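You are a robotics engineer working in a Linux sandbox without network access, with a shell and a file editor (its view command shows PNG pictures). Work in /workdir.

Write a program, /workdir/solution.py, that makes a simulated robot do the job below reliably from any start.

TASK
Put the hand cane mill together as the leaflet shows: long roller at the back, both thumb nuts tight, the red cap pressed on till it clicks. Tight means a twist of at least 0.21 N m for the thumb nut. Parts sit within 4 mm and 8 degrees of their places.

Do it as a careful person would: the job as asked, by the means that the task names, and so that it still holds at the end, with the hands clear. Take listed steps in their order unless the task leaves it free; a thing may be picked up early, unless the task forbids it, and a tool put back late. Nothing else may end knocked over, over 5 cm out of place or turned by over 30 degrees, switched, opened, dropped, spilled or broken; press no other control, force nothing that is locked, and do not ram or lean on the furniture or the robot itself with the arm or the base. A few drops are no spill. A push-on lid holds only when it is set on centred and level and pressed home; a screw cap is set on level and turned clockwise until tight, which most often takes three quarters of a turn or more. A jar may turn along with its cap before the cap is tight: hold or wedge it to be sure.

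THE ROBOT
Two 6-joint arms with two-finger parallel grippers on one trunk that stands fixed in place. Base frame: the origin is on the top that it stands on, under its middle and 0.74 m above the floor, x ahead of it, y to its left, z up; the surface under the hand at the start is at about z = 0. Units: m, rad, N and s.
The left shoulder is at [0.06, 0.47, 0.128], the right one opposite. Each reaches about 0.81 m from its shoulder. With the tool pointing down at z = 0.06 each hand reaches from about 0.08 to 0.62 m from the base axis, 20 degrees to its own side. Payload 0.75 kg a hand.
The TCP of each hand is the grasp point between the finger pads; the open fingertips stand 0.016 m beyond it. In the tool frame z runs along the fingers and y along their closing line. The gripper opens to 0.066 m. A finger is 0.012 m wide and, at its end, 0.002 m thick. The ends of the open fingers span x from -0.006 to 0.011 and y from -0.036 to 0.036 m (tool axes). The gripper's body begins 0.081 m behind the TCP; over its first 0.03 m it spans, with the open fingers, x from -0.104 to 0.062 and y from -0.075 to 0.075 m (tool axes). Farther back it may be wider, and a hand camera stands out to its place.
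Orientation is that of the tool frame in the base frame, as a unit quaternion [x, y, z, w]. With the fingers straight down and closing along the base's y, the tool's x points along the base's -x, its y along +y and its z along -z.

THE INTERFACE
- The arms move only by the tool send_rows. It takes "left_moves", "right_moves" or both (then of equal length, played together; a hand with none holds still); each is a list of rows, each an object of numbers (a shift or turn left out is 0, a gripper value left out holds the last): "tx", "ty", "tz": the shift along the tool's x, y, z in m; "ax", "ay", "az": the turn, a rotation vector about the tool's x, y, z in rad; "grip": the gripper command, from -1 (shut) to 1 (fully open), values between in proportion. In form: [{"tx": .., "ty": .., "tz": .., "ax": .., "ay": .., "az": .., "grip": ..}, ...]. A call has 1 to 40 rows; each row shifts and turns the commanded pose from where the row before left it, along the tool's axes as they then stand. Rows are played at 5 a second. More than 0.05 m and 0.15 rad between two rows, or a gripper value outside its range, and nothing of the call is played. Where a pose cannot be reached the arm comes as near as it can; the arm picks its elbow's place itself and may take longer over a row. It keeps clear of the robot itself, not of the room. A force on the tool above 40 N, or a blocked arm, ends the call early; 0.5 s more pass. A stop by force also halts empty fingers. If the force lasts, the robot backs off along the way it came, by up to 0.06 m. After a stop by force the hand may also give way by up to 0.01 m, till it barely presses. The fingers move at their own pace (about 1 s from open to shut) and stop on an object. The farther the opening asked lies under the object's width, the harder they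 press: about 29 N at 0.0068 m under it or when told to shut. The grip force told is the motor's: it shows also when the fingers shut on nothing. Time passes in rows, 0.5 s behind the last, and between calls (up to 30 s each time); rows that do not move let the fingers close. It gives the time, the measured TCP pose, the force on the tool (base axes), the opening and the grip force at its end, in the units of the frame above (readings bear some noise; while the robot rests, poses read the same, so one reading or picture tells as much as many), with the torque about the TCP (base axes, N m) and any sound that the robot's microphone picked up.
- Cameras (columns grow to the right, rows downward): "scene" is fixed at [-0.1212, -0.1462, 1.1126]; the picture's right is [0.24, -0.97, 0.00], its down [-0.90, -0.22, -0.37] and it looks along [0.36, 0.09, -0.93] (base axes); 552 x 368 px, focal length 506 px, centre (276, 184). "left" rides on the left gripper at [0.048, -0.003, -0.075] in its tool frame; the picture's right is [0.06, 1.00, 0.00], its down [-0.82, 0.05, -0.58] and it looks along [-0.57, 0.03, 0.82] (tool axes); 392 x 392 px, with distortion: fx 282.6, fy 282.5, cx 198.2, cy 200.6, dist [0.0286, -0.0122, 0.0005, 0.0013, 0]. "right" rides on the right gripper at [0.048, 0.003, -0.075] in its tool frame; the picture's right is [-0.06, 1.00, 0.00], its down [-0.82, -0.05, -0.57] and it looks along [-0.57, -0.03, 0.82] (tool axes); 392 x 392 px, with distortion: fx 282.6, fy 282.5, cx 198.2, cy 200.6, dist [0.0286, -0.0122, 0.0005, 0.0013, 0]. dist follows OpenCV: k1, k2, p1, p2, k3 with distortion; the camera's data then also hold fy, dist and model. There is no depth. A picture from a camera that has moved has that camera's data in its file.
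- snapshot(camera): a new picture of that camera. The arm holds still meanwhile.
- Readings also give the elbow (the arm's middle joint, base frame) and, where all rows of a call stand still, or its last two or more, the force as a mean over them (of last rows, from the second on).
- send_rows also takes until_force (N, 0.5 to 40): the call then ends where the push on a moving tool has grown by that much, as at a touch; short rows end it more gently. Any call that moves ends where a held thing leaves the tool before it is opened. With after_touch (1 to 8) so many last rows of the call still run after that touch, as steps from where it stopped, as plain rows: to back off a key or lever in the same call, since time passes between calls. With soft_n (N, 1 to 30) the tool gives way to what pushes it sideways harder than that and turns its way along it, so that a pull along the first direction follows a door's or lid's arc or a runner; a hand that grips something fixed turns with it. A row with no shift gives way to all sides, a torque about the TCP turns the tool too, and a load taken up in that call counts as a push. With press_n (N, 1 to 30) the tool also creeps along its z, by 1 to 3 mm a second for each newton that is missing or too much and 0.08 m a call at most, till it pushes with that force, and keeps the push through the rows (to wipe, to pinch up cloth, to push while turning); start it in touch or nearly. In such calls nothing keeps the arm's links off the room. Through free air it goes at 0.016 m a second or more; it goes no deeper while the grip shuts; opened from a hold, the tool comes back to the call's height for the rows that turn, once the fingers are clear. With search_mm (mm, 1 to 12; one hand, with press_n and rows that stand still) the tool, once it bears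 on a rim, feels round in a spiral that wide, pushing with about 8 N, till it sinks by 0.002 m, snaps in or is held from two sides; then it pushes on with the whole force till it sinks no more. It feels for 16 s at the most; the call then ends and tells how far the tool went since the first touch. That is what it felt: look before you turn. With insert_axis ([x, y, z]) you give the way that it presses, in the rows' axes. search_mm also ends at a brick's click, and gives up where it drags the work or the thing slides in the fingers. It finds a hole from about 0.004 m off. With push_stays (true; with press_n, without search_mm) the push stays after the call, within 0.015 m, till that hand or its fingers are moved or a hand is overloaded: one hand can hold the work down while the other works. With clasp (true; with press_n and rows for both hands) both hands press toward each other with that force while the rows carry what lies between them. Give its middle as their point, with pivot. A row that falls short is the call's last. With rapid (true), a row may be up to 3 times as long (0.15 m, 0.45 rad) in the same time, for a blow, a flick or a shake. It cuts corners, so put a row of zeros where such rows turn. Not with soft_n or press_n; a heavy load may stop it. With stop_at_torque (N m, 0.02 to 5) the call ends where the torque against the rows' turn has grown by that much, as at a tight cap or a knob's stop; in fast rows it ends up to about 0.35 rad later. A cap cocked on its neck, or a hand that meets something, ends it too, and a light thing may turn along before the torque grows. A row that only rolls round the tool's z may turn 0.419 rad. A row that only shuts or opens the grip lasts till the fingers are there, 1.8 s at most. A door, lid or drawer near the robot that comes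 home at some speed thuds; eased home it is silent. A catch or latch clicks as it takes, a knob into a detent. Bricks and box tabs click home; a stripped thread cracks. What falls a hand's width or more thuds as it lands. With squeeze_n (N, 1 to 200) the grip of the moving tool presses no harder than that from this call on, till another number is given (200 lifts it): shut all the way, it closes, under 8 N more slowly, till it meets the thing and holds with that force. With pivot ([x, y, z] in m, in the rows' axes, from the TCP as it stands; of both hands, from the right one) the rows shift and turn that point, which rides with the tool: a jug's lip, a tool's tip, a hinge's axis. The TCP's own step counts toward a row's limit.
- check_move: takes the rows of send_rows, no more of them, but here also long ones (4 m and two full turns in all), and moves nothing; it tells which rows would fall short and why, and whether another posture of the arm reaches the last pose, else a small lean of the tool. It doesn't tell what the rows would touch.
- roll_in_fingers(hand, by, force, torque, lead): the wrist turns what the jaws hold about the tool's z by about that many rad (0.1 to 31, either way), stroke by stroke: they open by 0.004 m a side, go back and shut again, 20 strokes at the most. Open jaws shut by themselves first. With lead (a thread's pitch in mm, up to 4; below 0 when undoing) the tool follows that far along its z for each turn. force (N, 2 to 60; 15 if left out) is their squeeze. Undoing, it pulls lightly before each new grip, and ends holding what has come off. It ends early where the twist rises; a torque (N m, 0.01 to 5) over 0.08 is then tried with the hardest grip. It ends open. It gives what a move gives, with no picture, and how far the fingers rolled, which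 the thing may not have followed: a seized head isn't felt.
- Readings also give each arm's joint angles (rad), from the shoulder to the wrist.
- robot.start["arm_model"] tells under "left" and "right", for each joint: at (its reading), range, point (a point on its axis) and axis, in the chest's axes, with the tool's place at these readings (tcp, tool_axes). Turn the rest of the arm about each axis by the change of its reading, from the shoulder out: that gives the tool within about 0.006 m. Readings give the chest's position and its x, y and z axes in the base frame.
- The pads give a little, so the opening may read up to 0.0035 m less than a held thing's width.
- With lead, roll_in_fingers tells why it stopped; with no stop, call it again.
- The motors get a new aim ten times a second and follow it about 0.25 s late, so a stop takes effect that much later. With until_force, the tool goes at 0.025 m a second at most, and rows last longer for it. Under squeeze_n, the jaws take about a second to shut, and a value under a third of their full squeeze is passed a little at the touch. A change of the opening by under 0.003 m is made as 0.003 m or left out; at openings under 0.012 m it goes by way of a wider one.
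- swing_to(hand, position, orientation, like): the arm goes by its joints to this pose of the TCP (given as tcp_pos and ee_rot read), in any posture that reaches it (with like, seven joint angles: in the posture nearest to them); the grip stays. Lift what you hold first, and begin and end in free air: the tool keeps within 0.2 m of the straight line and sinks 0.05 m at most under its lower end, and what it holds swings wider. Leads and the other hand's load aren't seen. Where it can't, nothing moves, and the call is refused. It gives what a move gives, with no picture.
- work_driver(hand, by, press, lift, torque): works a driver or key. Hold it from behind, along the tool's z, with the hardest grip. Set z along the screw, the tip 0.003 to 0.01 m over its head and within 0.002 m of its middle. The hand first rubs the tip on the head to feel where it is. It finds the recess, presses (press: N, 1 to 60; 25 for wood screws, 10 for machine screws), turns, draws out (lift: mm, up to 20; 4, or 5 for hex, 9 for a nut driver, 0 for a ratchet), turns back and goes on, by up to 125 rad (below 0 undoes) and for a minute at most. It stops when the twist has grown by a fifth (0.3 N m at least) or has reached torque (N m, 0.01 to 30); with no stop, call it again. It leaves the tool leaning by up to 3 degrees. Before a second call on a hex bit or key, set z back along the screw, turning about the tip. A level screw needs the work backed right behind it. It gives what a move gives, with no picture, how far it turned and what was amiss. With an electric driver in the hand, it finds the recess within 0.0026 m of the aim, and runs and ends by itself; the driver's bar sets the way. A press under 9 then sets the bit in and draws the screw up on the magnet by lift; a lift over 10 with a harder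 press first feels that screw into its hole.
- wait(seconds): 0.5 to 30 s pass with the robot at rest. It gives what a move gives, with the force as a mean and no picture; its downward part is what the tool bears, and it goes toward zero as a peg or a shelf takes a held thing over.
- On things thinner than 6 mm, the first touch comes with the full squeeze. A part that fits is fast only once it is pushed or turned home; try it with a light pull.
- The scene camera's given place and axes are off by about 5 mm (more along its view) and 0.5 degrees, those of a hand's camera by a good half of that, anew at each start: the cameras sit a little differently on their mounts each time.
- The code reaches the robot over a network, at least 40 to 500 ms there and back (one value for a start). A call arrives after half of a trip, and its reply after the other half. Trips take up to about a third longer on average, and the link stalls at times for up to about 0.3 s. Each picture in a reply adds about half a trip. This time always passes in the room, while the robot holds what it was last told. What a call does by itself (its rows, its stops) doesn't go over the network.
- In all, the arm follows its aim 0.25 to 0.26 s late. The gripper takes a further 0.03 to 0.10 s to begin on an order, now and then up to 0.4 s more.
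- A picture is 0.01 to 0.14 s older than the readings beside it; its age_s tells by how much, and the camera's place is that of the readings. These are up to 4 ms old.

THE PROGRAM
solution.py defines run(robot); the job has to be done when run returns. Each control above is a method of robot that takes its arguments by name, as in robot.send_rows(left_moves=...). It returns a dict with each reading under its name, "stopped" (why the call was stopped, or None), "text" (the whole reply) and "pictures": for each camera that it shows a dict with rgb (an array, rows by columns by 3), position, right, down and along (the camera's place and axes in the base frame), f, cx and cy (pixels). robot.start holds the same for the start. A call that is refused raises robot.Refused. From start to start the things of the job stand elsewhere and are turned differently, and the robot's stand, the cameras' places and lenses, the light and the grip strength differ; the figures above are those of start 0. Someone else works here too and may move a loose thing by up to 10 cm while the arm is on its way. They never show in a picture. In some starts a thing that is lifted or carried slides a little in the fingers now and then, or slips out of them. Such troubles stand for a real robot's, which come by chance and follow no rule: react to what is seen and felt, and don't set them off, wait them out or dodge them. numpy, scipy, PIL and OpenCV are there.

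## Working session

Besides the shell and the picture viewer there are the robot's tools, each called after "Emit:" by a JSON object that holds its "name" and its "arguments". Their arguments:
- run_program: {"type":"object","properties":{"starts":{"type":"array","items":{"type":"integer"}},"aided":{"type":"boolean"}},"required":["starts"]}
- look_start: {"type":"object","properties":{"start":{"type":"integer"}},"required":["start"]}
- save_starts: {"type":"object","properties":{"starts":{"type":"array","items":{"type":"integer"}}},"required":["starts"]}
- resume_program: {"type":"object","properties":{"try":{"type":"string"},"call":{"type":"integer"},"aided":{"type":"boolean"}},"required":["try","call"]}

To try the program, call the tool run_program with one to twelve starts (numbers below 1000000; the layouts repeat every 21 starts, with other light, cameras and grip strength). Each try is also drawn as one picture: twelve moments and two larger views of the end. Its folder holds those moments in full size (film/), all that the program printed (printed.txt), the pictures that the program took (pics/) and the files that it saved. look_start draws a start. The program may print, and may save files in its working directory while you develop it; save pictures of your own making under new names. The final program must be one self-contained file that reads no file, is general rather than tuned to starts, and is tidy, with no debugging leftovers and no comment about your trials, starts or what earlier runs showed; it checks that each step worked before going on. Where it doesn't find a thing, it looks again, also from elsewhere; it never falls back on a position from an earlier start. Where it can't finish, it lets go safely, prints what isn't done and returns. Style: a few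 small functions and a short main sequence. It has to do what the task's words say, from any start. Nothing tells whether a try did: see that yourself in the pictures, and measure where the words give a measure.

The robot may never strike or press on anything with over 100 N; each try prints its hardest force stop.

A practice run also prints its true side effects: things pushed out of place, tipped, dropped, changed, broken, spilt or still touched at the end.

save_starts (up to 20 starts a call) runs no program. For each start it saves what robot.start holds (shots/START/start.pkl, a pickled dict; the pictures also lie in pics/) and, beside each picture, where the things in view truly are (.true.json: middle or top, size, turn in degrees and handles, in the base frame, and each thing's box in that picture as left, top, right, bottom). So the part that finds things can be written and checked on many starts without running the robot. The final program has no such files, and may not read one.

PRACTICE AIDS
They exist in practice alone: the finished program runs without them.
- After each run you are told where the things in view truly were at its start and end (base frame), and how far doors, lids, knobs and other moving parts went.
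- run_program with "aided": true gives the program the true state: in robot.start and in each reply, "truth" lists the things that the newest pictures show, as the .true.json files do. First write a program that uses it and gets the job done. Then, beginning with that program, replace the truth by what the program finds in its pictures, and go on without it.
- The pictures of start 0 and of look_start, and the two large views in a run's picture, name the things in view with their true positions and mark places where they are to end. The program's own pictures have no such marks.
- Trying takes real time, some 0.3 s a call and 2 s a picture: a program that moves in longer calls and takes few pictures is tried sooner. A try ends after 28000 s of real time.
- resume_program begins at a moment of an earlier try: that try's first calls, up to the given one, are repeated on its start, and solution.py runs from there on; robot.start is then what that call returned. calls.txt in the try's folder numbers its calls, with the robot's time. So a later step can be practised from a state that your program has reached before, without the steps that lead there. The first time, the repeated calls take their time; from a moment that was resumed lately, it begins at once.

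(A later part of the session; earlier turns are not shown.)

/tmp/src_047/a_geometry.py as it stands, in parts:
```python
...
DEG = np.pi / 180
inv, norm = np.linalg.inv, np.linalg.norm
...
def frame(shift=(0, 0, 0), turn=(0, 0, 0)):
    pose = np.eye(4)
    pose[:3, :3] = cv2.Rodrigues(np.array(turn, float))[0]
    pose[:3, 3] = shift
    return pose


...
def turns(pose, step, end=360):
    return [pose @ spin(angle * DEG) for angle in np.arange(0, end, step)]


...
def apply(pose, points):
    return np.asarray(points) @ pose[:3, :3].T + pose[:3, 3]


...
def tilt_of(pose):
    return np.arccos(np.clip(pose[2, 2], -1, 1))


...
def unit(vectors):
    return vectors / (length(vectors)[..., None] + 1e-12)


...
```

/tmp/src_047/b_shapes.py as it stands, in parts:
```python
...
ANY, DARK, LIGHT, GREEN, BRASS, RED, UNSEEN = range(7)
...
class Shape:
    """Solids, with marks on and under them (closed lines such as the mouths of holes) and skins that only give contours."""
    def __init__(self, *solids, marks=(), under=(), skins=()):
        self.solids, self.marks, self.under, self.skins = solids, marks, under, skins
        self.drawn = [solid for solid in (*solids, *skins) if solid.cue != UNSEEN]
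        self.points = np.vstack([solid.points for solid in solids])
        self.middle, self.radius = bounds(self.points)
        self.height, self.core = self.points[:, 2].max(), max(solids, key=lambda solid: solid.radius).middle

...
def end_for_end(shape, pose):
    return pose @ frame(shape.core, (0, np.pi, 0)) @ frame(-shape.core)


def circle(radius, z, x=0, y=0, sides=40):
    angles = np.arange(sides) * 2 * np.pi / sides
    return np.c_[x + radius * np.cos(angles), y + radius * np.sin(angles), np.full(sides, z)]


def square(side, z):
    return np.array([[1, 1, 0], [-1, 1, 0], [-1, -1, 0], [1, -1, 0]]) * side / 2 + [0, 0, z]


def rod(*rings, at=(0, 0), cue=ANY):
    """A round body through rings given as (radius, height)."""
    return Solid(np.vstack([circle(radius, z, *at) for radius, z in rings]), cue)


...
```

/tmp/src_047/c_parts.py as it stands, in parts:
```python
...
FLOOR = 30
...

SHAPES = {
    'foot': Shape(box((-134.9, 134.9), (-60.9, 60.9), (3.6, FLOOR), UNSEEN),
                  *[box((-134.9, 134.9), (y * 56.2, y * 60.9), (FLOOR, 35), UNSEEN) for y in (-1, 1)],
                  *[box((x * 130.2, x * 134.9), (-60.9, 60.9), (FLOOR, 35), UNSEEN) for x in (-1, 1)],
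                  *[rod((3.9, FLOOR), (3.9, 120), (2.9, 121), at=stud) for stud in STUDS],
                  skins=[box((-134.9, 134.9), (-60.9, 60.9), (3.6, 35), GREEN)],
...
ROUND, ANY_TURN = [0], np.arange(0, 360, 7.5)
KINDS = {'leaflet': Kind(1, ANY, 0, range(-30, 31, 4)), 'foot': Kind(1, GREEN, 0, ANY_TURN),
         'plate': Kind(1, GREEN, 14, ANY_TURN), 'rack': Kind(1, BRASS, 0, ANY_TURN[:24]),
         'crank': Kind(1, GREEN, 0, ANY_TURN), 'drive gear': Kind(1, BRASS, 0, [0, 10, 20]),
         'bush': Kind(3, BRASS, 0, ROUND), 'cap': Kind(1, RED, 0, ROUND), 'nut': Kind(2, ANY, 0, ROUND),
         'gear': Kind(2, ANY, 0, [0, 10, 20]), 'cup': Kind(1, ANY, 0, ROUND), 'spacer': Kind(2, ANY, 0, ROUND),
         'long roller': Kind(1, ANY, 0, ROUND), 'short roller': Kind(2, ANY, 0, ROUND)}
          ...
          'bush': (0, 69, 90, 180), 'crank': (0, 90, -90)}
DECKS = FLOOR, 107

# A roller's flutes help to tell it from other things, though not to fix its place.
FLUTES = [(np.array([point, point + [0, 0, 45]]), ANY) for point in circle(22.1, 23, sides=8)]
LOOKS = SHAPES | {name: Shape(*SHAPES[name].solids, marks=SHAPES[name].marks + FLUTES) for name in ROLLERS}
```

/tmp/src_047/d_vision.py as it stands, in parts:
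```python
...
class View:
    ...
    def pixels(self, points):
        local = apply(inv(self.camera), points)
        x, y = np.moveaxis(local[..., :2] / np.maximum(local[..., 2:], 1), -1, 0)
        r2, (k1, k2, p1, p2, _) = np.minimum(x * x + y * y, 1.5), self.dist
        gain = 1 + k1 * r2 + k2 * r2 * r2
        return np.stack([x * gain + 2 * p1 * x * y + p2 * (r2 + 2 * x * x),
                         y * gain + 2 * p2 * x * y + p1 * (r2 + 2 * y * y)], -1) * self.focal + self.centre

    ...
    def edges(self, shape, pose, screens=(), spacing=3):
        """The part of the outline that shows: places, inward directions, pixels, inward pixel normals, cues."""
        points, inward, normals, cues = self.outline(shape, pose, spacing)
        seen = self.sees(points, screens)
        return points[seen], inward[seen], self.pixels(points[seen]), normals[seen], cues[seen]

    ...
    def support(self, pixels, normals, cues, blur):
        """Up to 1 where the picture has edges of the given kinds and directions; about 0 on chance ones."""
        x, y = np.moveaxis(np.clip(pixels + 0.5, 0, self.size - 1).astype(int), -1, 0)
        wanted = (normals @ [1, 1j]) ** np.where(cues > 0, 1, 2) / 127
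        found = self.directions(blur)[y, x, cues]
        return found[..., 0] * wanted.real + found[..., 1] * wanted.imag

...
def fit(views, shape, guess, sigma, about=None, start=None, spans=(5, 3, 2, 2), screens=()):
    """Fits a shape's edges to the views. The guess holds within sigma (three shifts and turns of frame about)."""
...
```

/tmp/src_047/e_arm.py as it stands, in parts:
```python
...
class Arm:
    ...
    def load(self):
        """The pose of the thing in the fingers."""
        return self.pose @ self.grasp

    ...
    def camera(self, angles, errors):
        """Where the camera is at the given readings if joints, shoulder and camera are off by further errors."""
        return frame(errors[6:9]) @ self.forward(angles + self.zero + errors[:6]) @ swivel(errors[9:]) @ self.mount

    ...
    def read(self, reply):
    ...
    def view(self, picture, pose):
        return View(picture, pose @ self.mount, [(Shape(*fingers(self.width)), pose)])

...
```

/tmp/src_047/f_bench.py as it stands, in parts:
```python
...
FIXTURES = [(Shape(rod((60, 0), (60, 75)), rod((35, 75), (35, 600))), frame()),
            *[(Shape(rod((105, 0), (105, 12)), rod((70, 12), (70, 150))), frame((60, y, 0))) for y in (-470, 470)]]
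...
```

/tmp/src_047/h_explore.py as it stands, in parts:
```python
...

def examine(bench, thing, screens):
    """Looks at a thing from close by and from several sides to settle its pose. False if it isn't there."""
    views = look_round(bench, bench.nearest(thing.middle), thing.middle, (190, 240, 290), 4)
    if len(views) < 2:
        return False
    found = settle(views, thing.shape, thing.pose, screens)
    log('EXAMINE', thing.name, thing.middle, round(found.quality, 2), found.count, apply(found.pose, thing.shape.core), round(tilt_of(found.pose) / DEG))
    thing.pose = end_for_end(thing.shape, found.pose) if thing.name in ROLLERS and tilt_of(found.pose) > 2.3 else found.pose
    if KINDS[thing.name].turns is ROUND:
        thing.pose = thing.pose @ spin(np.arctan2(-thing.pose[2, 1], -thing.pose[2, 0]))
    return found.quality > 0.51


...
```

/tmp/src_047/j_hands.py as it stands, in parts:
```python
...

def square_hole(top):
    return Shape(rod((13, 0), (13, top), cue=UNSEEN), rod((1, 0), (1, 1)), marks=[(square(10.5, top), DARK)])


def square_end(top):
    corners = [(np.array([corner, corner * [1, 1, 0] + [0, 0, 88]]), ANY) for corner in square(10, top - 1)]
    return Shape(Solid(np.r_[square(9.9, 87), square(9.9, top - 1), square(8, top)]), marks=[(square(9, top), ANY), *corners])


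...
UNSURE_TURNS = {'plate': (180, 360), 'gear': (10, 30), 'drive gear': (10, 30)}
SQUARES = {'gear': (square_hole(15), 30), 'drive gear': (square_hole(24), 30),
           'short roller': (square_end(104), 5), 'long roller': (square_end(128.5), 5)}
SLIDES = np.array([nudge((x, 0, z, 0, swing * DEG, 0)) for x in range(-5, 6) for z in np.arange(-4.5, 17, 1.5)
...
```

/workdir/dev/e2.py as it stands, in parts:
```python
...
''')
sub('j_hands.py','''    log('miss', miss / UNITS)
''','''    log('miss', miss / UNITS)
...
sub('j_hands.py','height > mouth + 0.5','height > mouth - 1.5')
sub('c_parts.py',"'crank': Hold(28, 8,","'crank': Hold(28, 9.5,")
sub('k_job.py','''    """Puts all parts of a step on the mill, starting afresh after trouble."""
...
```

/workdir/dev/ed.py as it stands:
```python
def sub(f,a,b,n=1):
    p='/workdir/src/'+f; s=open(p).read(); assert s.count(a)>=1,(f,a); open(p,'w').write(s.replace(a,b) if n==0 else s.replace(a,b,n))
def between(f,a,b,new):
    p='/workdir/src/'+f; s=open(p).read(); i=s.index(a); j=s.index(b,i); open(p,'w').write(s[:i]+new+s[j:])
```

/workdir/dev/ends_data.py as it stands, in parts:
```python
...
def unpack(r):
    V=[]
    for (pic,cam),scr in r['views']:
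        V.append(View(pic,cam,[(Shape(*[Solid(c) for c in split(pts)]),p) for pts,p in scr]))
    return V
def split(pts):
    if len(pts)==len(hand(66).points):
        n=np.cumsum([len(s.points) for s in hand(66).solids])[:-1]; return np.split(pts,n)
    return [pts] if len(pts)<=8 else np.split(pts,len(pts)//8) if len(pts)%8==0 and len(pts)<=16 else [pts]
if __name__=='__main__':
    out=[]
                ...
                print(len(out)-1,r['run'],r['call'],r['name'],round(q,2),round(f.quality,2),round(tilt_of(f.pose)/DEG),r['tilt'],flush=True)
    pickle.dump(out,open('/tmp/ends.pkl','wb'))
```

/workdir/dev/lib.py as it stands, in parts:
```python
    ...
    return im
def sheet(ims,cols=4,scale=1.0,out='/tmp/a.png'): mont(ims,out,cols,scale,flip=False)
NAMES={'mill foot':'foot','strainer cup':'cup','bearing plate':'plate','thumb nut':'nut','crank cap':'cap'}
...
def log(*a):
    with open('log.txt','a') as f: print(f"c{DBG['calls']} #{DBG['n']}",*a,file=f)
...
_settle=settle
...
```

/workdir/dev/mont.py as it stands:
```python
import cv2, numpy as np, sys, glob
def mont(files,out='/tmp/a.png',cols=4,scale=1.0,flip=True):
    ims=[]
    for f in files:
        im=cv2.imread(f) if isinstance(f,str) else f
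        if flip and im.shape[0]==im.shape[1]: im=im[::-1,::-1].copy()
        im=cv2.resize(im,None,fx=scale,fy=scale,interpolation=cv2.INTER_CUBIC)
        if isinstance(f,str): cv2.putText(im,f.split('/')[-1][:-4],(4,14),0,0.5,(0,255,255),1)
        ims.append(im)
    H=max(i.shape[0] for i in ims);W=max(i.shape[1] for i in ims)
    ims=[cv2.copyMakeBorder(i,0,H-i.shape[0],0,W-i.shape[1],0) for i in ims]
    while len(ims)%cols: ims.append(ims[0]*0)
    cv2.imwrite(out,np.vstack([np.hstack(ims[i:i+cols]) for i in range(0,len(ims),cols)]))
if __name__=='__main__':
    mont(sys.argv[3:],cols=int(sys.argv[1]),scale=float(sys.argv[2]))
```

```bash
cd /workdir/dev; export OMP_NUM_THREADS=1 OPENBLAS_NUM_THREADS=1; python3 - <<'EOF'
s=open('ends_data.py').read()
i=s.index('def split'); j=s.index("if __name__")
s=s[:i]+"def split(pts): return np.split(pts,2)\n"+s[j:]
open('ends_data.py','w').write(s)
EOF
timeout 570 python3 ends_data.py > /tmp/ends.txt; cat /tmp/ends.txt | awk '{printf "%s | ", $0; if (NR%2==0) print ""}'
cat > ends_show.py <<'EOF'
from ends_data import *
D=pickle.load(open('/tmp/ends.pkl','rb')); ims=[]
for i,r in enumerate(D):
    V=unpack(r); c=apply(r['found'],SHAPES[r['name']].core)
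    v=min(V,key=lambda v:norm(v.camera[:3,3]-c)+80*abs(unit(v.camera[:3,3]-c)[2]-.75)); u,w=v.pixels(c[None])[0]; R=int((SHAPES[r['name']].radius+4)*282/norm(v.camera[:3,3]-c))
    im=cv2.getRectSubPix(v.image,(2*R,2*R),(float(u),float(w)))[::-1,::-1,::-1]; im=cv2.resize(im,(150,150),interpolation=cv2.INTER_CUBIC); im=np.clip(im*(150/im.mean())**.8,0,255).astype(np.uint8)
    cv2.putText(im,f"{i} t{tilt_of(r['found'])/DEG:.0f}",(2,12),0,.45,(0,0,255),1); ims.append(im)
mont(ims,'/tmp/a.png',10,1.0,flip=False)
EOF
python3 ends_show.py
```

```text
0 040_start34 699 nut 0.75 0.75 2 None | 1 040_start34 743 nut 0.73 0.73 5 None | 
2 040_start35 241 bush 0.77 0.77 2 0 | 3 040_start35 989 cap 0.66 0.88 0 None | 
4 041_start36 169 bush 0.74 0.74 178 180 | 5 041_start36 294 bush 0.74 0.74 67 70 | 
6 041_start36 1024 gear 0.75 0.75 1 0 | 7 041_start37 170 bush 0.55 0.55 0 0 | 
8 041_start38 159 bush 0.79 0.79 2 0 | 9 041_start38 937 gear 0.65 0.65 1 0 | 
10 041_start38 1251 cap 0.73 0.82 2 None | 11 041_start43 998 cap 0.73 0.82 1 None | 
12 041_start47 198 bush 0.75 0.75 2 0 | 13 041_start49 922 gear 0.68 0.68 0 0 | 
14 041_start50 972 cap 0.73 0.79 2 None | 15 041_start50 998 cap 0.75 0.77 3 0 | 
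16 041_start50 1024 cap 0.7 0.71 3 0 | 17 042_start51 125 cup 0.71 0.71 0 None | 
18 042_start52 243 bush 0.7 0.7 178 None | 19 042_start52 821 nut 0.73 0.73 0 None | 
20 042_start54 621 nut 0.67 0.67 3 None | 21 042_start55 177 cup 0.57 0.57 3 None | 
22 042_start58 1089 gear 0.79 0.79 1 None | 23 042_start58 1178 gear 0.63 0.63 1 None | 
24 042_start59 1073 cap 0.64 0.64 6 None | 25 042_start60 593 nut 0.71 0.71 3 None | 
26 042_start61 163 bush 0.78 0.78 2 None | 27 042_start62 1103 gear 0.75 0.75 2 None | 
28 048_start0 125 gear 0.72 0.72 1 0 | 29 048_start0 216 gear 0.63 0.63 1 180 | 
30 048_start0 301 cup 0.57 0.57 1 0 | 31 048_start0 388 cup 0.65 0.65 179 180 | 
32 048_start0 482 drive gear 0.79 0.79 0 0 | 33 048_start12 123 gear 0.72 0.72 1 0 | 
34 048_start12 213 gear 0.6 0.6 1 180 | 35 048_start12 305 cup 0.72 0.72 1 0 | 
36 048_start12 390 cup 0.73 0.73 179 180 | 37 048_start12 480 nut 0.68 0.68 4 None | 
38 048_start12 565 nut 0.7 0.7 3 None | 39 048_start12 594 nut 0.71 0.71 1 None | 
40 048_start14 123 gear 0.79 0.79 2 0 | 41 048_start14 206 gear 0.61 0.61 1 180 | 
42 048_start14 297 cup 0.57 0.57 179 0 | 43 048_start14 384 cup 0.61 0.61 180 180 | 
44 048_start14 497 cap 0.6 0.6 12 None | 45 048_start14 591 cap 0.66 0.66 5 None | 
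46 048_start14 644 cap 0.61 0.61 91 None | 47 048_start17 123 gear 0.72 0.72 1 0 | 
48 048_start17 702 cap 0.59 0.59 7 None | 49 048_start2 124 gear 0.73 0.73 0 0 | 
50 048_start2 194 gear 0.76 0.76 0 0 | 51 048_start2 273 gear 0.62 0.62 1 180 | 
52 048_start2 314 gear 0.62 0.62 0 180 | 53 048_start2 366 gear 0.59 0.59 1 180 | 
54 048_start2 388 cup 0.67 0.67 1 0 | 55 048_start2 477 cup 0.69 0.69 179 None | 
56 048_start2 565 bush 0.68 0.68 2 0 | 57 048_start2 664 bush 0.77 0.77 180 None | 
58 048_start20 123 gear 0.74 0.74 1 0 | 59 048_start20 212 gear 0.62 0.62 1 179 | 
60 048_start20 304 cup 0.68 0.68 1 0 | 61 048_start20 387 cup 0.57 0.57 179 169 | 
62 048_start20 473 bush 0.74 0.74 2 0 | 63 048_start20 492 bush 0.76 0.76 1 0 | 
64 048_start5 126 gear 0.74 0.74 1 0 | 65 048_start5 217 gear 0.64 0.64 1 180 | 
66 048_start5 309 cup 0.7 0.7 1 0 | 67 048_start5 399 cup 0.62 0.62 177 180 | 
68 048_start5 476 cup 0.74 0.74 1 0 | 69 048_start5 495 cap 0.78 0.78 5 None | 
70 048_start5 514 cap 0.78 0.78 5 None | 71 048_start9 123 gear 0.73 0.73 1 0 | 
72 048_start9 214 gear 0.63 0.63 1 180 | 73 048_start9 307 cup 0.68 0.68 1 0 | 
74 048_start9 397 cup 0.75 0.75 179 180 | 75 048_start9 484 cap 0.76 0.76 2 None | 
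76 048_start9 577 cap 0.72 0.72 10 None | 77 048_start9 607 cap 0.71 0.71 3 None | 
```

View /tmp/a.png

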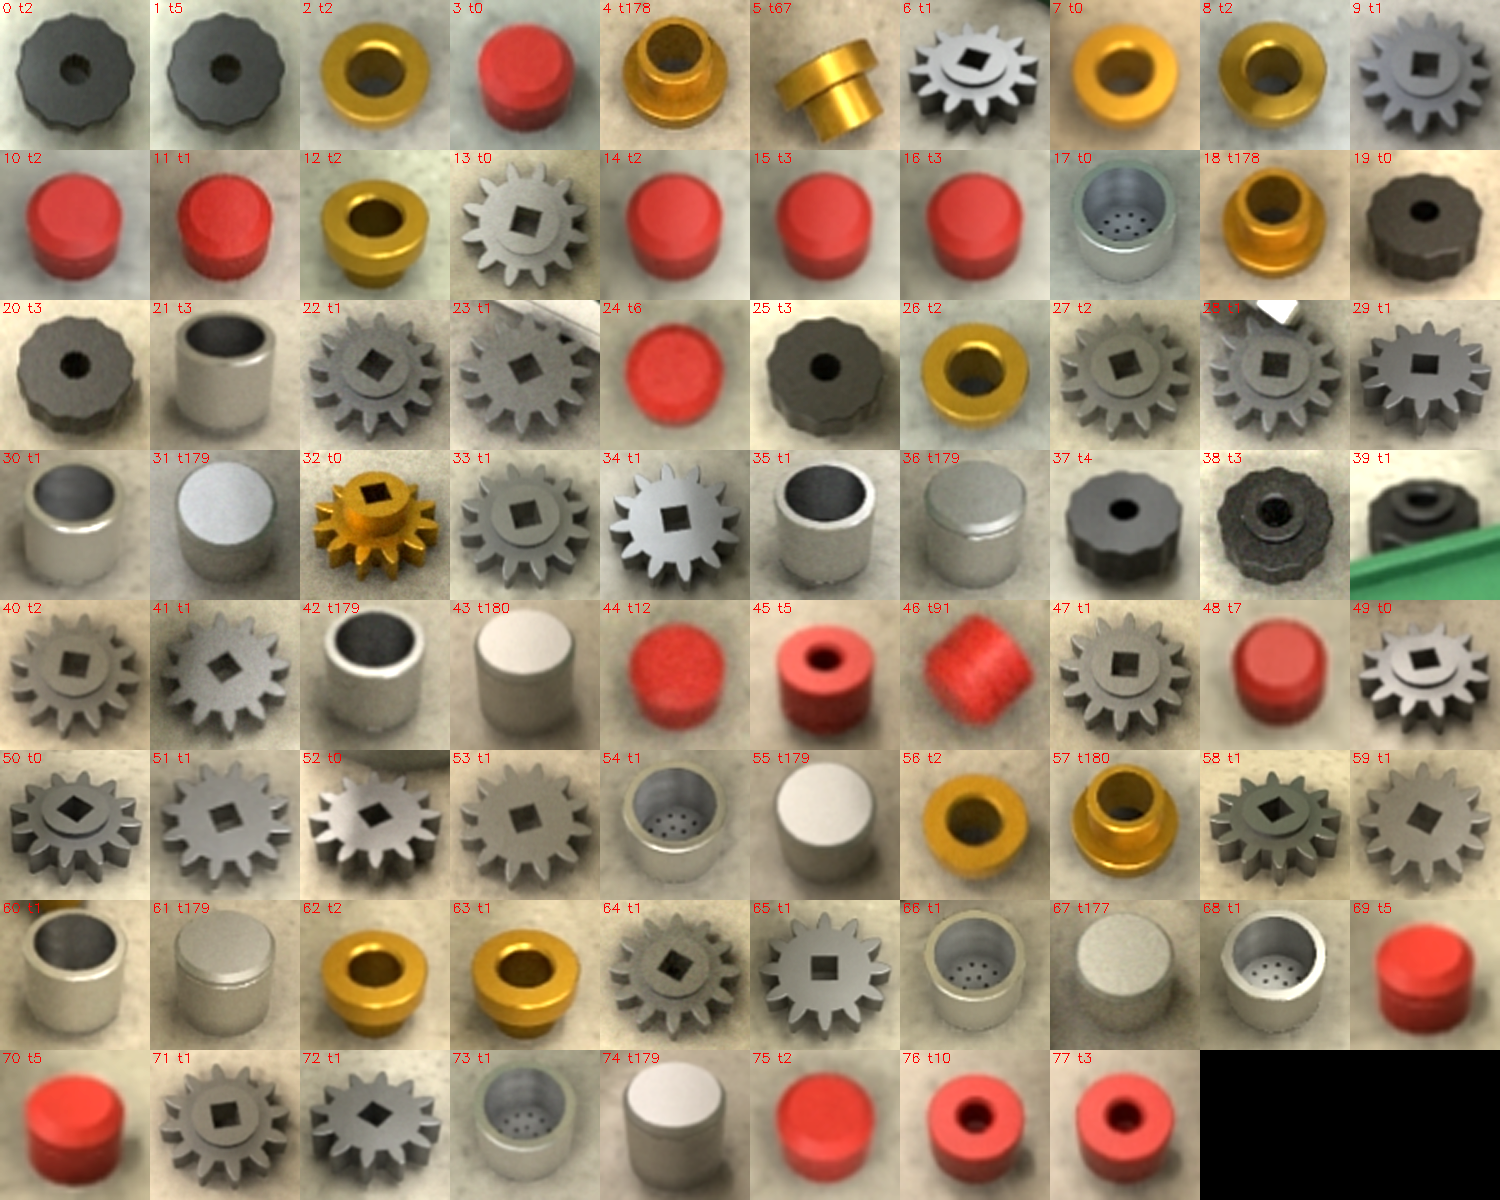

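```bash
cd /workdir/dev; export OMP_NUM_THREADS=1 OPENBLAS_NUM_THREADS=1; cat > ends_t1.py <<'EOF'
from ends_data import *
D=pickle.load(open('/tmp/ends.pkl','rb'))
DOWN={4,18,23,29,31,34,36,38,39,41,43,45,51,52,53,55,57,59,61,65,67,72,74,76,77}; LYING={5,46}
def lines(*marks): return Shape(rod((1,5),(1,6),cue=UNSEEN),marks=marks)
M={'gear':[(0,lines((circle(13,15),ANY))),(0,lines((circle(13,11.8),ANY))),(0,lines((square(10.5,15),DARK))),(1,lines((square(10.5,0),DARK)))],
   'cup':[(0,lines((circle(12.9,30),DARK))),(0,lines((circle(12.9,30),ANY))),(1,lines((circle(14,0),ANY)))],
   'nut':[(0,lines((circle(4,16),DARK))),(1,lines((circle(4,0),DARK))),(1,lines((circle(11,0),ANY))),(1,lines((circle(9,0),ANY))),(1,lines((circle(9,6),ANY)))],
   'cap':[(0,lines((circle(8.1,17),ANY))),(1,lines((circle(3.6,0),DARK)))]}
for name in M:
  for i,r in sorted(enumerate(D),key=lambda e:e[0] in DOWN):
    if r['name']!=name or i in LYING: continue
    V=unpack(r); sh=SHAPES[name]; scr=[(SHAPES[n],P) for n,P in r['screens']]+FIXTURES
    up=r['found'] if tilt_of(r['found'])<1.5 else end_for_end(sh,r['found']); ends=[up,end_for_end(sh,up)]
    row=[]
    for e,m in M[name]:
        best=-9
        for P in turns(ends[e],30,90):
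            s=np.concatenate([v.support(*v.edges(m,P,scr,2)[2:],1.0) for v in V]); best=max(best,s.mean())
        row.append(best)
    print(name,i,'DOWN' if i in DOWN else 'up  ',np.array(row),len(V))
EOF
python3 ends_t1.py
```

```text
gear 6 up   [ 0.43  0.38  0.85 -0.4 ] 4
gear 9 up   [ 0.38  0.37  0.85 -0.31] 4
gear 13 up   [ 0.31  0.33  0.85 -0.41] 4
gear 22 up   [ 0.39  0.38  0.83 -0.24] 4
gear 27 up   [ 0.46  0.42  0.84 -0.25] 4
gear 28 up   [ 0.51  0.45  0.83 -0.26] 4
gear 33 up   [ 0.47  0.42  0.85 -0.3 ] 4
gear 40 up   [ 0.42  0.39  0.86 -0.29] 4
gear 47 up   [ 0.44  0.4   0.85 -0.34] 4
gear 49 up   [ 0.39  0.37  0.87 -0.38] 4
gear 50 up   [ 0.44  0.42  0.84 -0.29] 4
gear 58 up   [ 0.44  0.39  0.84 -0.3 ] 4
gear 64 up   [ 0.43  0.39  0.84 -0.38] 4
gear 71 up   [ 0.45  0.42  0.86 -0.32] 4
gear 23 DOWN [ 0.1   0.04  0.59 -0.68] 4
gear 29 DOWN [ 0.09  0.03  0.48 -0.68] 4
gear 34 DOWN [ 0.08  0.01  0.55 -0.7 ] 4
gear 41 DOWN [ 0.13  0.07  0.65 -0.71] 4
gear 51 DOWN [ 0.13  0.05  0.51 -0.7 ] 4
gear 52 DOWN [ 0.11  0.02  0.48 -0.73] 4
gear 53 DOWN [ 0.12  0.06  0.59 -0.69] 4
gear 59 DOWN [ 0.11  0.05  0.55 -0.67] 4
gear 65 DOWN [ 0.09  0.04  0.51 -0.68] 4
gear 72 DOWN [ 0.09  0.03  0.52 -0.71] 4
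cup 17 up   [0.81 0.79 0.77] 4
cup 21 up   [0.67 0.78 0.79] 4
cup 30 up   [0.76 0.82 0.79] 4
cup 35 up   [0.9  0.88 0.78] 4
cup 42 up   [0.75 0.83 0.79] 4
cup 54 up   [0.89 0.86 0.8 ] 4
cup 60 up   [0.87 0.9  0.85] 4
cup 66 up   [0.88 0.85 0.81] 4
cup 68 up   [0.88 0.85 0.79] 4
cup 73 up   [0.77 0.79 0.78] 4
cup 31 DOWN [-0.47  0.51  0.65] 4
cup 36 DOWN [-0.12  0.37  0.52] 4
cup 43 DOWN [-0.42  0.58  0.73] 4
cup 55 DOWN [-0.47  0.57  0.72] 4
cup 61 DOWN [-0.19  0.44  0.56] 4
cup 67 DOWN [-0.49  0.56  0.68] 4
cup 74 DOWN [-0.4   0.6   0.75] 4
nut 0 up   [ 0.87 -0.42  0.23  0.2   0.05] 4
nut 1 up   [ 0.86 -0.42  0.24  0.2   0.06] 4
nut 19 up   [ 0.89 -0.13  0.33  0.31  0.06] 4
nut 20 up   [ 0.89 -0.12  0.24  0.2   0.1 ] 4
nut 25 up   [ 0.85 -0.21  0.23  0.16  0.1 ] 4
nut 37 up   [ 0.83 -0.29  0.22  0.19  0.1 ] 4
nut 38 DOWN [ 0.05 -0.63  0.37  0.49  0.36] 4
nut 39 DOWN [-0.03 -0.55  0.42  0.51  0.36] 4
cap 3 up   [ 0.61 -0.11] 4
cap 10 up   [ 0.52 -0.15] 4
cap 11 up   [ 0.53 -0.07] 4
cap 14 up   [ 0.51 -0.16] 4
cap 15 up   [ 0.49 -0.15] 4
cap 16 up   [ 0.5  -0.17] 4
cap 24 up   [ 0.57 -0.1 ] 4
cap 44 up   [ 0.43 -0.21] 4
cap 48 up   [ 0.6  -0.11] 4
cap 69 up   [ 0.48 -0.2 ] 4
cap 70 up   [ 0.51 -0.2 ] 4
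cap 75 up   [ 0.5  -0.24] 4
cap 45 DOWN [ 0.48 -0.55] 4
cap 76 DOWN [ 0.34 -0.3 ] 4
cap 77 DOWN [ 0.42 -0.46] 4
```

```bash
cd /workdir/dev; export OMP_NUM_THREADS=1 OPENBLAS_NUM_THREADS=1; python3 - <<'EOF'
from ed import *
sub('b_shapes.py',"self.solids, self.marks, self.under, self.skins = solids, marks, under, skins",
 "self.solids, self.marks, self.skins = solids, marks, skins\n        self.under = [(loop[::-1], cue) for loop, cue in under]")
sub('c_parts.py',"DECKS = FLOOR, 107\n",'''DECKS = FLOOR, 107

# The marks that tell top from bottom on the parts whose outline is much the same either way up.
FACES = {name: Shape(rod((radius, 0), (radius, SHAPES[name].height), cue=UNSEEN), marks=top, under=bottom)
         for name, radius, top, bottom in (
    ('gear', 14, [(circle(13, 15), ANY), (square(10.5, 15), DARK)], [(square(10.5, 0), DARK)]),
    ('nut', 14, [(circle(4, 16), DARK)], [(circle(4, 0), DARK)]),
    ('cup', 16, [(circle(12.9, 30), DARK)], []),
    ('cap', 10, [], [(circle(3.6, 0), DARK)]))}
''')
sub('h_explore.py','def examine(','''def which_way_up(views, name, pose, screens):
    """The pose of a part that rests on one of its ends, turned over if the other face is the one that shows."""
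    shape = SHAPES[name]

    def merit(end):
        return sum((view.support(*view.edges(FACES[name], end, screens, 2)[2:], 1) - 0.35).sum() for view in views)

    ends = [max(turns(end, 30, 90), key=merit) for end in (pose, end_for_end(shape, pose))]
    ends = [fit(views, shape, end, (1.5, 1.5, 1.5, .05, .05, .05), frame(apply(pose, shape.core)), spans=(3, 2, 2), screens=screens).pose
            for end in ends]
    log('FACES', name, [(round(tilt_of(end) / DEG), round(merit(end))) for end in ends])
    return max(ends, key=merit)


def examine(''')
sub('h_explore.py',"    if KINDS[thing.name].turns is ROUND:","    if thing.name in FACES and not thing.lying:\n        thing.pose = which_way_up(views, thing.name, thing.pose, screens)\n    if KINDS[thing.name].turns is ROUND:")
EOF
cat > ends_t2.py <<'EOF'
from ends_data import *
D=pickle.load(open('/tmp/ends.pkl','rb'))
DOWN={4,18,23,29,31,34,36,38,39,41,43,45,51,52,53,55,57,59,61,65,67,72,74,76,77}; LYING={5,46}
last=[]
lib.log=lambda *a:last.append(a)
part=int(sys.argv[1])
for name in [('gear','drive gear'),('cup','nut','cap','bush')][part]:
  for i,r in sorted(enumerate(D),key=lambda e:e[0] in DOWN):
    if r['name']!=name: continue
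    V=unpack(r); sh=SHAPES[name]; scr=[(SHAPES[n],P) for n,P in r['screens']]+FIXTURES
    f=lib._settle(V,sh,r['guess'],scr); P=f.pose; last[:]=[()]
    if name in FACES and not 1<tilt_of(P)<2.3: P=which_way_up(V,name,P,scr)
    ok=i in LYING or (tilt_of(P)>2)==(i in DOWN)
    print(name,i,'DOWN' if i in DOWN else 'up  ','settle',round(f.quality,2),round(tilt_of(f.pose)/DEG),last[-1][2:], '' if ok else 'WRONG',flush=True)
EOF
python3 ends_t2.py 0 > /tmp/t2a.txt & python3 ends_t2.py 1 > /tmp/t2b.txt; wait; cat /tmp/t2a.txt /tmp/t2b.txt
```

```text
gear 6 up   settle 0.75 1 ([(1, 67), (179, 8)],) 
gear 9 up   settle 0.67 179 ([(180, 6), (1, 56)],) 
gear 13 up   settle 0.68 0 ([(0, 39), (180, 16)],) 
gear 22 up   settle 0.79 1 ([(1, 52), (179, -5)],) 
gear 27 up   settle 0.75 2 ([(2, 66), (179, -4)],) 
gear 28 up   settle 0.72 1 ([(1, 74), (179, -4)],) 
gear 33 up   settle 0.74 179 ([(179, -1), (1, 67)],) 
gear 40 up   settle 0.79 2 ([(2, 64), (178, -1)],) 
gear 47 up   settle 0.74 180 ([(180, 5), (1, 64)],) 
gear 49 up   settle 0.73 0 ([(0, 53), (180, 5)],) 
gear 50 up   settle 0.77 180 ([(180, -1), (0, 64)],) 
gear 58 up   settle 0.74 1 ([(1, 62), (179, -4)],) 
gear 64 up   settle 0.75 179 ([(179, 9), (1, 61)],) 
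gear 71 up   settle 0.75 179 ([(179, 4), (1, 65)],) 
gear 23 DOWN settle 0.74 179 ([(179, 45), (1, -23)],) 
gear 29 DOWN settle 0.77 179 ([(179, 46), (1, -33)],) 
gear 34 DOWN settle 0.79 180 ([(179, 46), (1, -32)],) 
gear 41 DOWN settle 0.71 180 ([(179, 48), (1, -16)],) 
gear 51 DOWN settle 0.76 179 ([(179, 37), (1, -24)],) 
gear 52 DOWN settle 0.73 180 ([(180, 49), (0, -34)],) 
gear 53 DOWN settle 0.71 179 ([(179, 46), (1, -19)],) 
gear 59 DOWN settle 0.83 179 ([(179, 45), (1, -24)],) 
gear 65 DOWN settle 0.83 179 ([(179, 48), (1, -35)],) 
gear 72 DOWN settle 0.74 179 ([(179, 45), (1, -32)],) 
drive gear 32 up   settle 0.79 0 () 
cup 17 up   settle 0.71 0 ([(0, 81), (179, 0)],) 
cup 21 up   settle 0.57 3 ([(3, 50), (178, 0)],) 
cup 30 up   settle 0.57 1 ([(1, 62), (179, 0)],) 
cup 35 up   settle 0.72 1 ([(1, 109), (179, 0)],) 
cup 42 up   settle 0.57 179 ([(179, 0), (1, 104)],) 
cup 54 up   settle 0.67 1 ([(1, 101), (179, 0)],) 
cup 60 up   settle 0.68 1 ([(1, 93), (178, 0)],) 
cup 66 up   settle 0.7 1 ([(1, 98), (179, 0)],) 
cup 68 up   settle 0.74 1 ([(1, 98), (179, 0)],) 
cup 73 up   settle 0.68 1 ([(1, 74), (179, 0)],) 
cup 31 DOWN settle 0.65 179 ([(179, 0), (1, -142)],) 
cup 36 DOWN settle 0.73 179 ([(179, 0), (0, -87)],) 
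cup 43 DOWN settle 0.61 180 ([(180, 0), (0, -135)],) 
cup 55 DOWN settle 0.69 179 ([(179, 0), (1, -145)],) 
cup 61 DOWN settle 0.57 179 ([(179, 0), (1, -101)],) 
cup 67 DOWN settle 0.62 177 ([(177, 0), (3, -146)],) 
cup 74 DOWN settle 0.75 179 ([(179, 0), (1, -137)],) 
nut 0 up   settle 0.75 2 ([(2, 29), (177, 8)],) 
nut 1 up   settle 0.73 5 ([(3, 29), (176, 8)],) 
nut 19 up   settle 0.73 0 ([(1, 29), (178, -6)],) 
nut 20 up   settle 0.67 3 ([(3, 30), (178, -7)],) 
nut 25 up   settle 0.71 3 ([(3, 20), (177, -5)],) 
nut 37 up   settle 0.68 4 ([(4, 26), (176, -2)],) 
nut 38 DOWN settle 0.7 3 ([(3, -16), (177, 18)],) 
nut 39 DOWN settle 0.71 1 ([(1, -18), (180, 17)],) Traceback (most recent call last):
  File "/workdir/dev/ends_t2.py", line 12, in <module>
    if name in FACES and not 1<tilt_of(P)<2.3: P=which_way_up(V,name,P,scr)
                                                 ~~~~~~~~~~~~^^^^^^^^^^^^^^
  File "/workdir/src/h_explore.py", line 137, in which_way_up
    ends = [max(turns(end, 30, 90), key=merit) for end in (pose, end_for_end(shape, pose))]
            ~~~^^^^^^^^^^^^^^^^^^^^^^^^^^^^^^^
  File "/workdir/src/h_explore.py", line 135, in merit
    return sum((view.support(*view.edges(FACES[name], end, screens, 2)[2:], 1) - 0.35).sum() for view in views)
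  File "/workdir/src/h_explore.py", line 135, in <genexpr>
    return sum((view.support(*view.edges(FACES[name], end, screens, 2)[2:], 1) - 0.35).sum() for view in views)
                              ~~~~~~~~~~^^^^^^^^^^^^^^^^^^^^^^^^^^^^^^
  File "/workdir/src/d_vision.py", line 59, in edges
    points, inward, normals, cues = self.outline(shape, pose, spacing)
                                    ~~~~~~~~~~~~^^^^^^^^^^^^^^^^^^^^^^
  File "/workdir/src/d_vision.py", line 52, in outline
    points, along, cues = shape.outline(apply(inv(pose), eye), spacing * norm(apply(pose, shape.middle) - eye) / self.focal[0])
                          ~~~~~~~~~~~~~^^^^^^^^^^^^^^^^^^^^^^^^^^^^^^^^^^^^^^^^^^^^^^^^^^^^^^^^^^^^^^^^^^^^^^^^^^^^^^^^^^^^^^^^
  File "/workdir/src/b_shapes.py", line 88, in outline
    ends = np.concatenate([ends for ends, _ in lines])
ValueError: need at least one array to concatenate
```

```bash
cd /workdir/dev; export OMP_NUM_THREADS=1 OPENBLAS_NUM_THREADS=1; python3 - <<'EOF'
from ed import *
between('c_parts.py',"FACES = {","# A roller's flutes",'''FACES = {'gear': faces(15, [(circle(13, 15), ANY), (square(10.5, 15), DARK)], [(square(10.5, 0), DARK)]),
         'drive gear': faces(24, [(circle(13, 24), ANY), (square(10.5, 24), DARK)], [(square(10.5, 0), DARK)]),
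         'nut': faces(16, [(circle(4, 16), DARK)], [(circle(4, 0), DARK)]),
         'cup': faces(30, [(circle(12.9, 30), DARK)]), 'cap': faces(17, [], [(circle(3.6, 0), DARK)])}

''')
sub('c_parts.py',"SHAPES = {\n",'''def faces(height, marks, under=()):
    """A shape of which only the marks show, on the face that is toward the eye."""
    return Shape(rod((14, 0), (14, height), cue=UNSEEN), rod((1, 5), (1, 6)), marks=marks, under=under)


SHAPES = {
''')
between('j_hands.py',"def square_hole(","def square_end(","")
sub('j_hands.py',"""SQUARES = {'gear': (square_hole(15), 30), 'drive gear': (square_hole(24), 30),
""","""SQUARES = {'gear': (faces(15, [(square(10.5, 15), DARK)]), 30), 'drive gear': (faces(24, [(square(10.5, 24), DARK)]), 30),
""")
EOF
sed -i "s/\[('gear','drive gear'),('cup','nut','cap','bush')\]/[('drive gear','cap','gear'),('bush','cup','nut')]/" ends_t2.py
python3 ends_t2.py 0 > /tmp/t2a.txt & python3 ends_t2.py 1 > /tmp/t2b.txt; wait; grep -c . /tmp/t2a.txt /tmp/t2b.txt; grep "^cap\|^drive\|^bush\|WRONG" /tmp/t2a.txt /tmp/t2b.txt | cut -d: -f2
```

```text
/tmp/t2a.txt:41
/tmp/t2b.txt:37
drive gear 32 up   settle 0.79 0 ([(0, 92), (179, -31)],) 
cap 3 up   settle 0.88 0 ([(0, 0), (180, -22)],) 
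cap 10 up   settle 0.82 2 ([(1, 0), (178, -14)],) 
cap 11 up   settle 0.82 1 ([(1, 0), (179, -17)],) 
cap 14 up   settle 0.79 2 ([(2, 0), (178, -14)],) 
cap 15 up   settle 0.77 3 ([(3, 0), (177, -14)],) 
cap 16 up   settle 0.71 3 ([(3, 0), (177, -12)],) 
cap 24 up   settle 0.64 6 ([(6, 0), (173, -15)],) 
cap 44 up   settle 0.6 12 ([(11, 0), (169, -9)],) 
cap 46 up   settle 0.63 91 () 
cap 48 up   settle 0.59 7 ([(7, 0), (172, -11)],) 
cap 69 up   settle 0.78 5 ([(5, 0), (176, -10)],) 
cap 70 up   settle 0.78 5 ([(5, 0), (175, -10)],) 
cap 75 up   settle 0.76 2 ([(2, 0), (178, -8)],) 
cap 45 DOWN settle 0.72 175 ([(176, 25), (4, 0)],) 
cap 76 DOWN settle 0.74 177 ([(177, 26), (2, 0)],) 
cap 77 DOWN settle 0.74 176 ([(177, 26), (3, 0)],) 
bush 2 up   settle 0.77 2 () 
bush 5 up   settle 0.73 67 () 
bush 7 up   settle 0.55 0 () 
bush 8 up   settle 0.79 2 () 
bush 12 up   settle 0.75 2 () 
bush 26 up   settle 0.78 2 () 
bush 56 up   settle 0.68 2 () 
bush 62 up   settle 0.74 2 () 
bush 63 up   settle 0.76 1 () 
bush 4 DOWN settle 0.74 178 () 
bush 18 DOWN settle 0.69 178 () 
bush 57 DOWN settle 0.77 179 () 
```

```bash
cd /workdir/dev; export OMP_NUM_THREADS=1 OPENBLAS_NUM_THREADS=1; sed -n '/===== gear/,/EXAMINE gear \[  70/p' ../runs/048_start17/log.txt | cut -c1-170 | grep -v "  at " | head -50; echo; sed -n '/===== drive gear/,/EXAMINE drive gear \[ 53/p' ../runs/048_start0/log.txt | cut -c1-170 | grep -v "  at " | head -50; python3 - <<'EOF'
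import cv2
from mont import mont
ims=[cv2.imread(f'/workdir/runs/048_start17/dbg/{n:04d}.jpg') for n in (9,10,11,12,13,14)]+[cv2.imread(f'/workdir/runs/048_start0/dbg/{n:04d}.jpg') for n in (74,75,76,77,78,79)]
mont(ims,'/tmp/a.png',4,0.5,flip=False)
EOF
```

```text
c103 #0 ===== gear
c115 #0 CANDIDATE 5.5 [ 233.37 -243.88    5.9 ] 0
c123 #4 EXAMINE gear [ 233.37 -243.88    5.9 ] 0.72 578 [ 233.05 -243.62    3.56] 1
c123 #4 SHIFT gear [ 233.05 -243.62    3.56]
c123 #4 PLAN gear right 14.3 lean 36 [ 233.05 -243.62    3.56]
c124 #4 OUTLOOK [0. 0.]
c127 #4 SIGHT gear 0.74 260 [-0.34 -0.28  1.11]
c127 #4 SQUARE [1.6 2.4 1.4]
c127 #5 PLAN gear right 14.1 lean 36 [ 232.71 -243.88    4.67]
c128 #5 OUTLOOK [0. 0.]
c130 #5 SIGHT gear 0.82 261 [0.   0.24 0.25]
c133 #6 SIGHT gear 0.78 329 [ 0.01 -0.09 -0.07]
c135 #7 SIGHT gear 0.78 390 [-0.15 -0.04  0.04]
c135 #8 miss [-0.13  0.08  0.52 -0.3   0.12  0.13]
c138 #8 LOAD gear 0.78 [ 0.06 -0.05 -0.45 -0.22 -0.1   0.29] 51.9
c141 #9 LOAD gear 0.82 [-0.08  0.04  0.12  0.08 -0.59 -0.15] 51.9
c155 #10 SIGHT gear 0.29 185 [-1.64  1.32 -0.5 ]
c155 #11 TROUBLE the gear is not where it should be
c167 #11 CANDIDATE 3.5 [ 96.94 -93.16  25.5 ] 90
c175 #15 EXAMINE gear [ 96.94 -93.16  25.5 ] 0.3 444 [ 88.78 -82.66  10.01] 71
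c175 #15 CANDIDATE 2.8 [  70.2  -206.36   25.5 ] 90
c184 #19 EXAMINE gear [  70.2  -206.36   25.5 ] 0.27 448 [  85.3  -202.92   11.  ] 95

c461 #65 ===== drive gear
c473 #65 CANDIDATE 4.4 [ 197.96 -610.34    5.9 ] 0
c482 #69 EXAMINE drive gear [ 197.96 -610.34    5.9 ] 0.79 585 [ 199.23 -612.05    3.56] 0
c482 #69 SHIFT drive gear [ 199.23 -612.05    3.56]
c482 #69 PLAN drive gear right 24.0 lean 36 [ 199.23 -612.05    3.56]
c483 #69 OUTLOOK [0. 0.]
c486 #69 SIGHT drive gear 0.8 256 [ 0.1  -0.18 -0.16]
c486 #69 SQUARE [1.3 2.4 1.3]
c486 #70 PLAN drive gear right 24.0 lean 36 [ 199.34 -612.25    3.4 ]
c487 #70 OUTLOOK [0. 0.]
c489 #70 SIGHT drive gear 0.88 259 [-0.21 -0.07 -0.14]
c492 #71 SIGHT drive gear 0.84 322 [ 0.14 -0.04  0.21]
c494 #72 SIGHT drive gear 0.79 341 [-0.12 -0.17  0.12]
c494 #73 miss [-0.15 -0.52  1.03 -0.32  0.27 -0.04]
c497 #73 LOAD drive gear 0.85 [ 0.21  0.06 -0.98 -0.2  -0.89  0.03] 25.0
c500 #74 FAR True [  4.64  -8.08 -10.78]
c502 #74 LOAD drive gear 0.64 [-0.68 -0.41  1.97  0.53  1.02 -2.05] 25.0
c516 #75 SIGHT drive gear 0.09 260 [-1.25  0.38  0.72]
c516 #76 TROUBLE the drive gear is not where it should be
c529 #76 CANDIDATE 3.6 [312.27  34.84  25.5 ] 90
c537 #80 EXAMINE drive gear [312.27  34.84  25.5 ] 0.29 387 [315.98  30.51   9.87] 75
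c562 #80 FAR True [ 8.73  1.55 -1.12]
c584 #80 CANDIDATE 4.9 [ 53.03 656.14  25.5 ] 90
c594 #84 EXAMINE drive gear [ 53.03 656.14  25.5 ] 0.29 586 [ 44.32 653.32  27.01] 91
```

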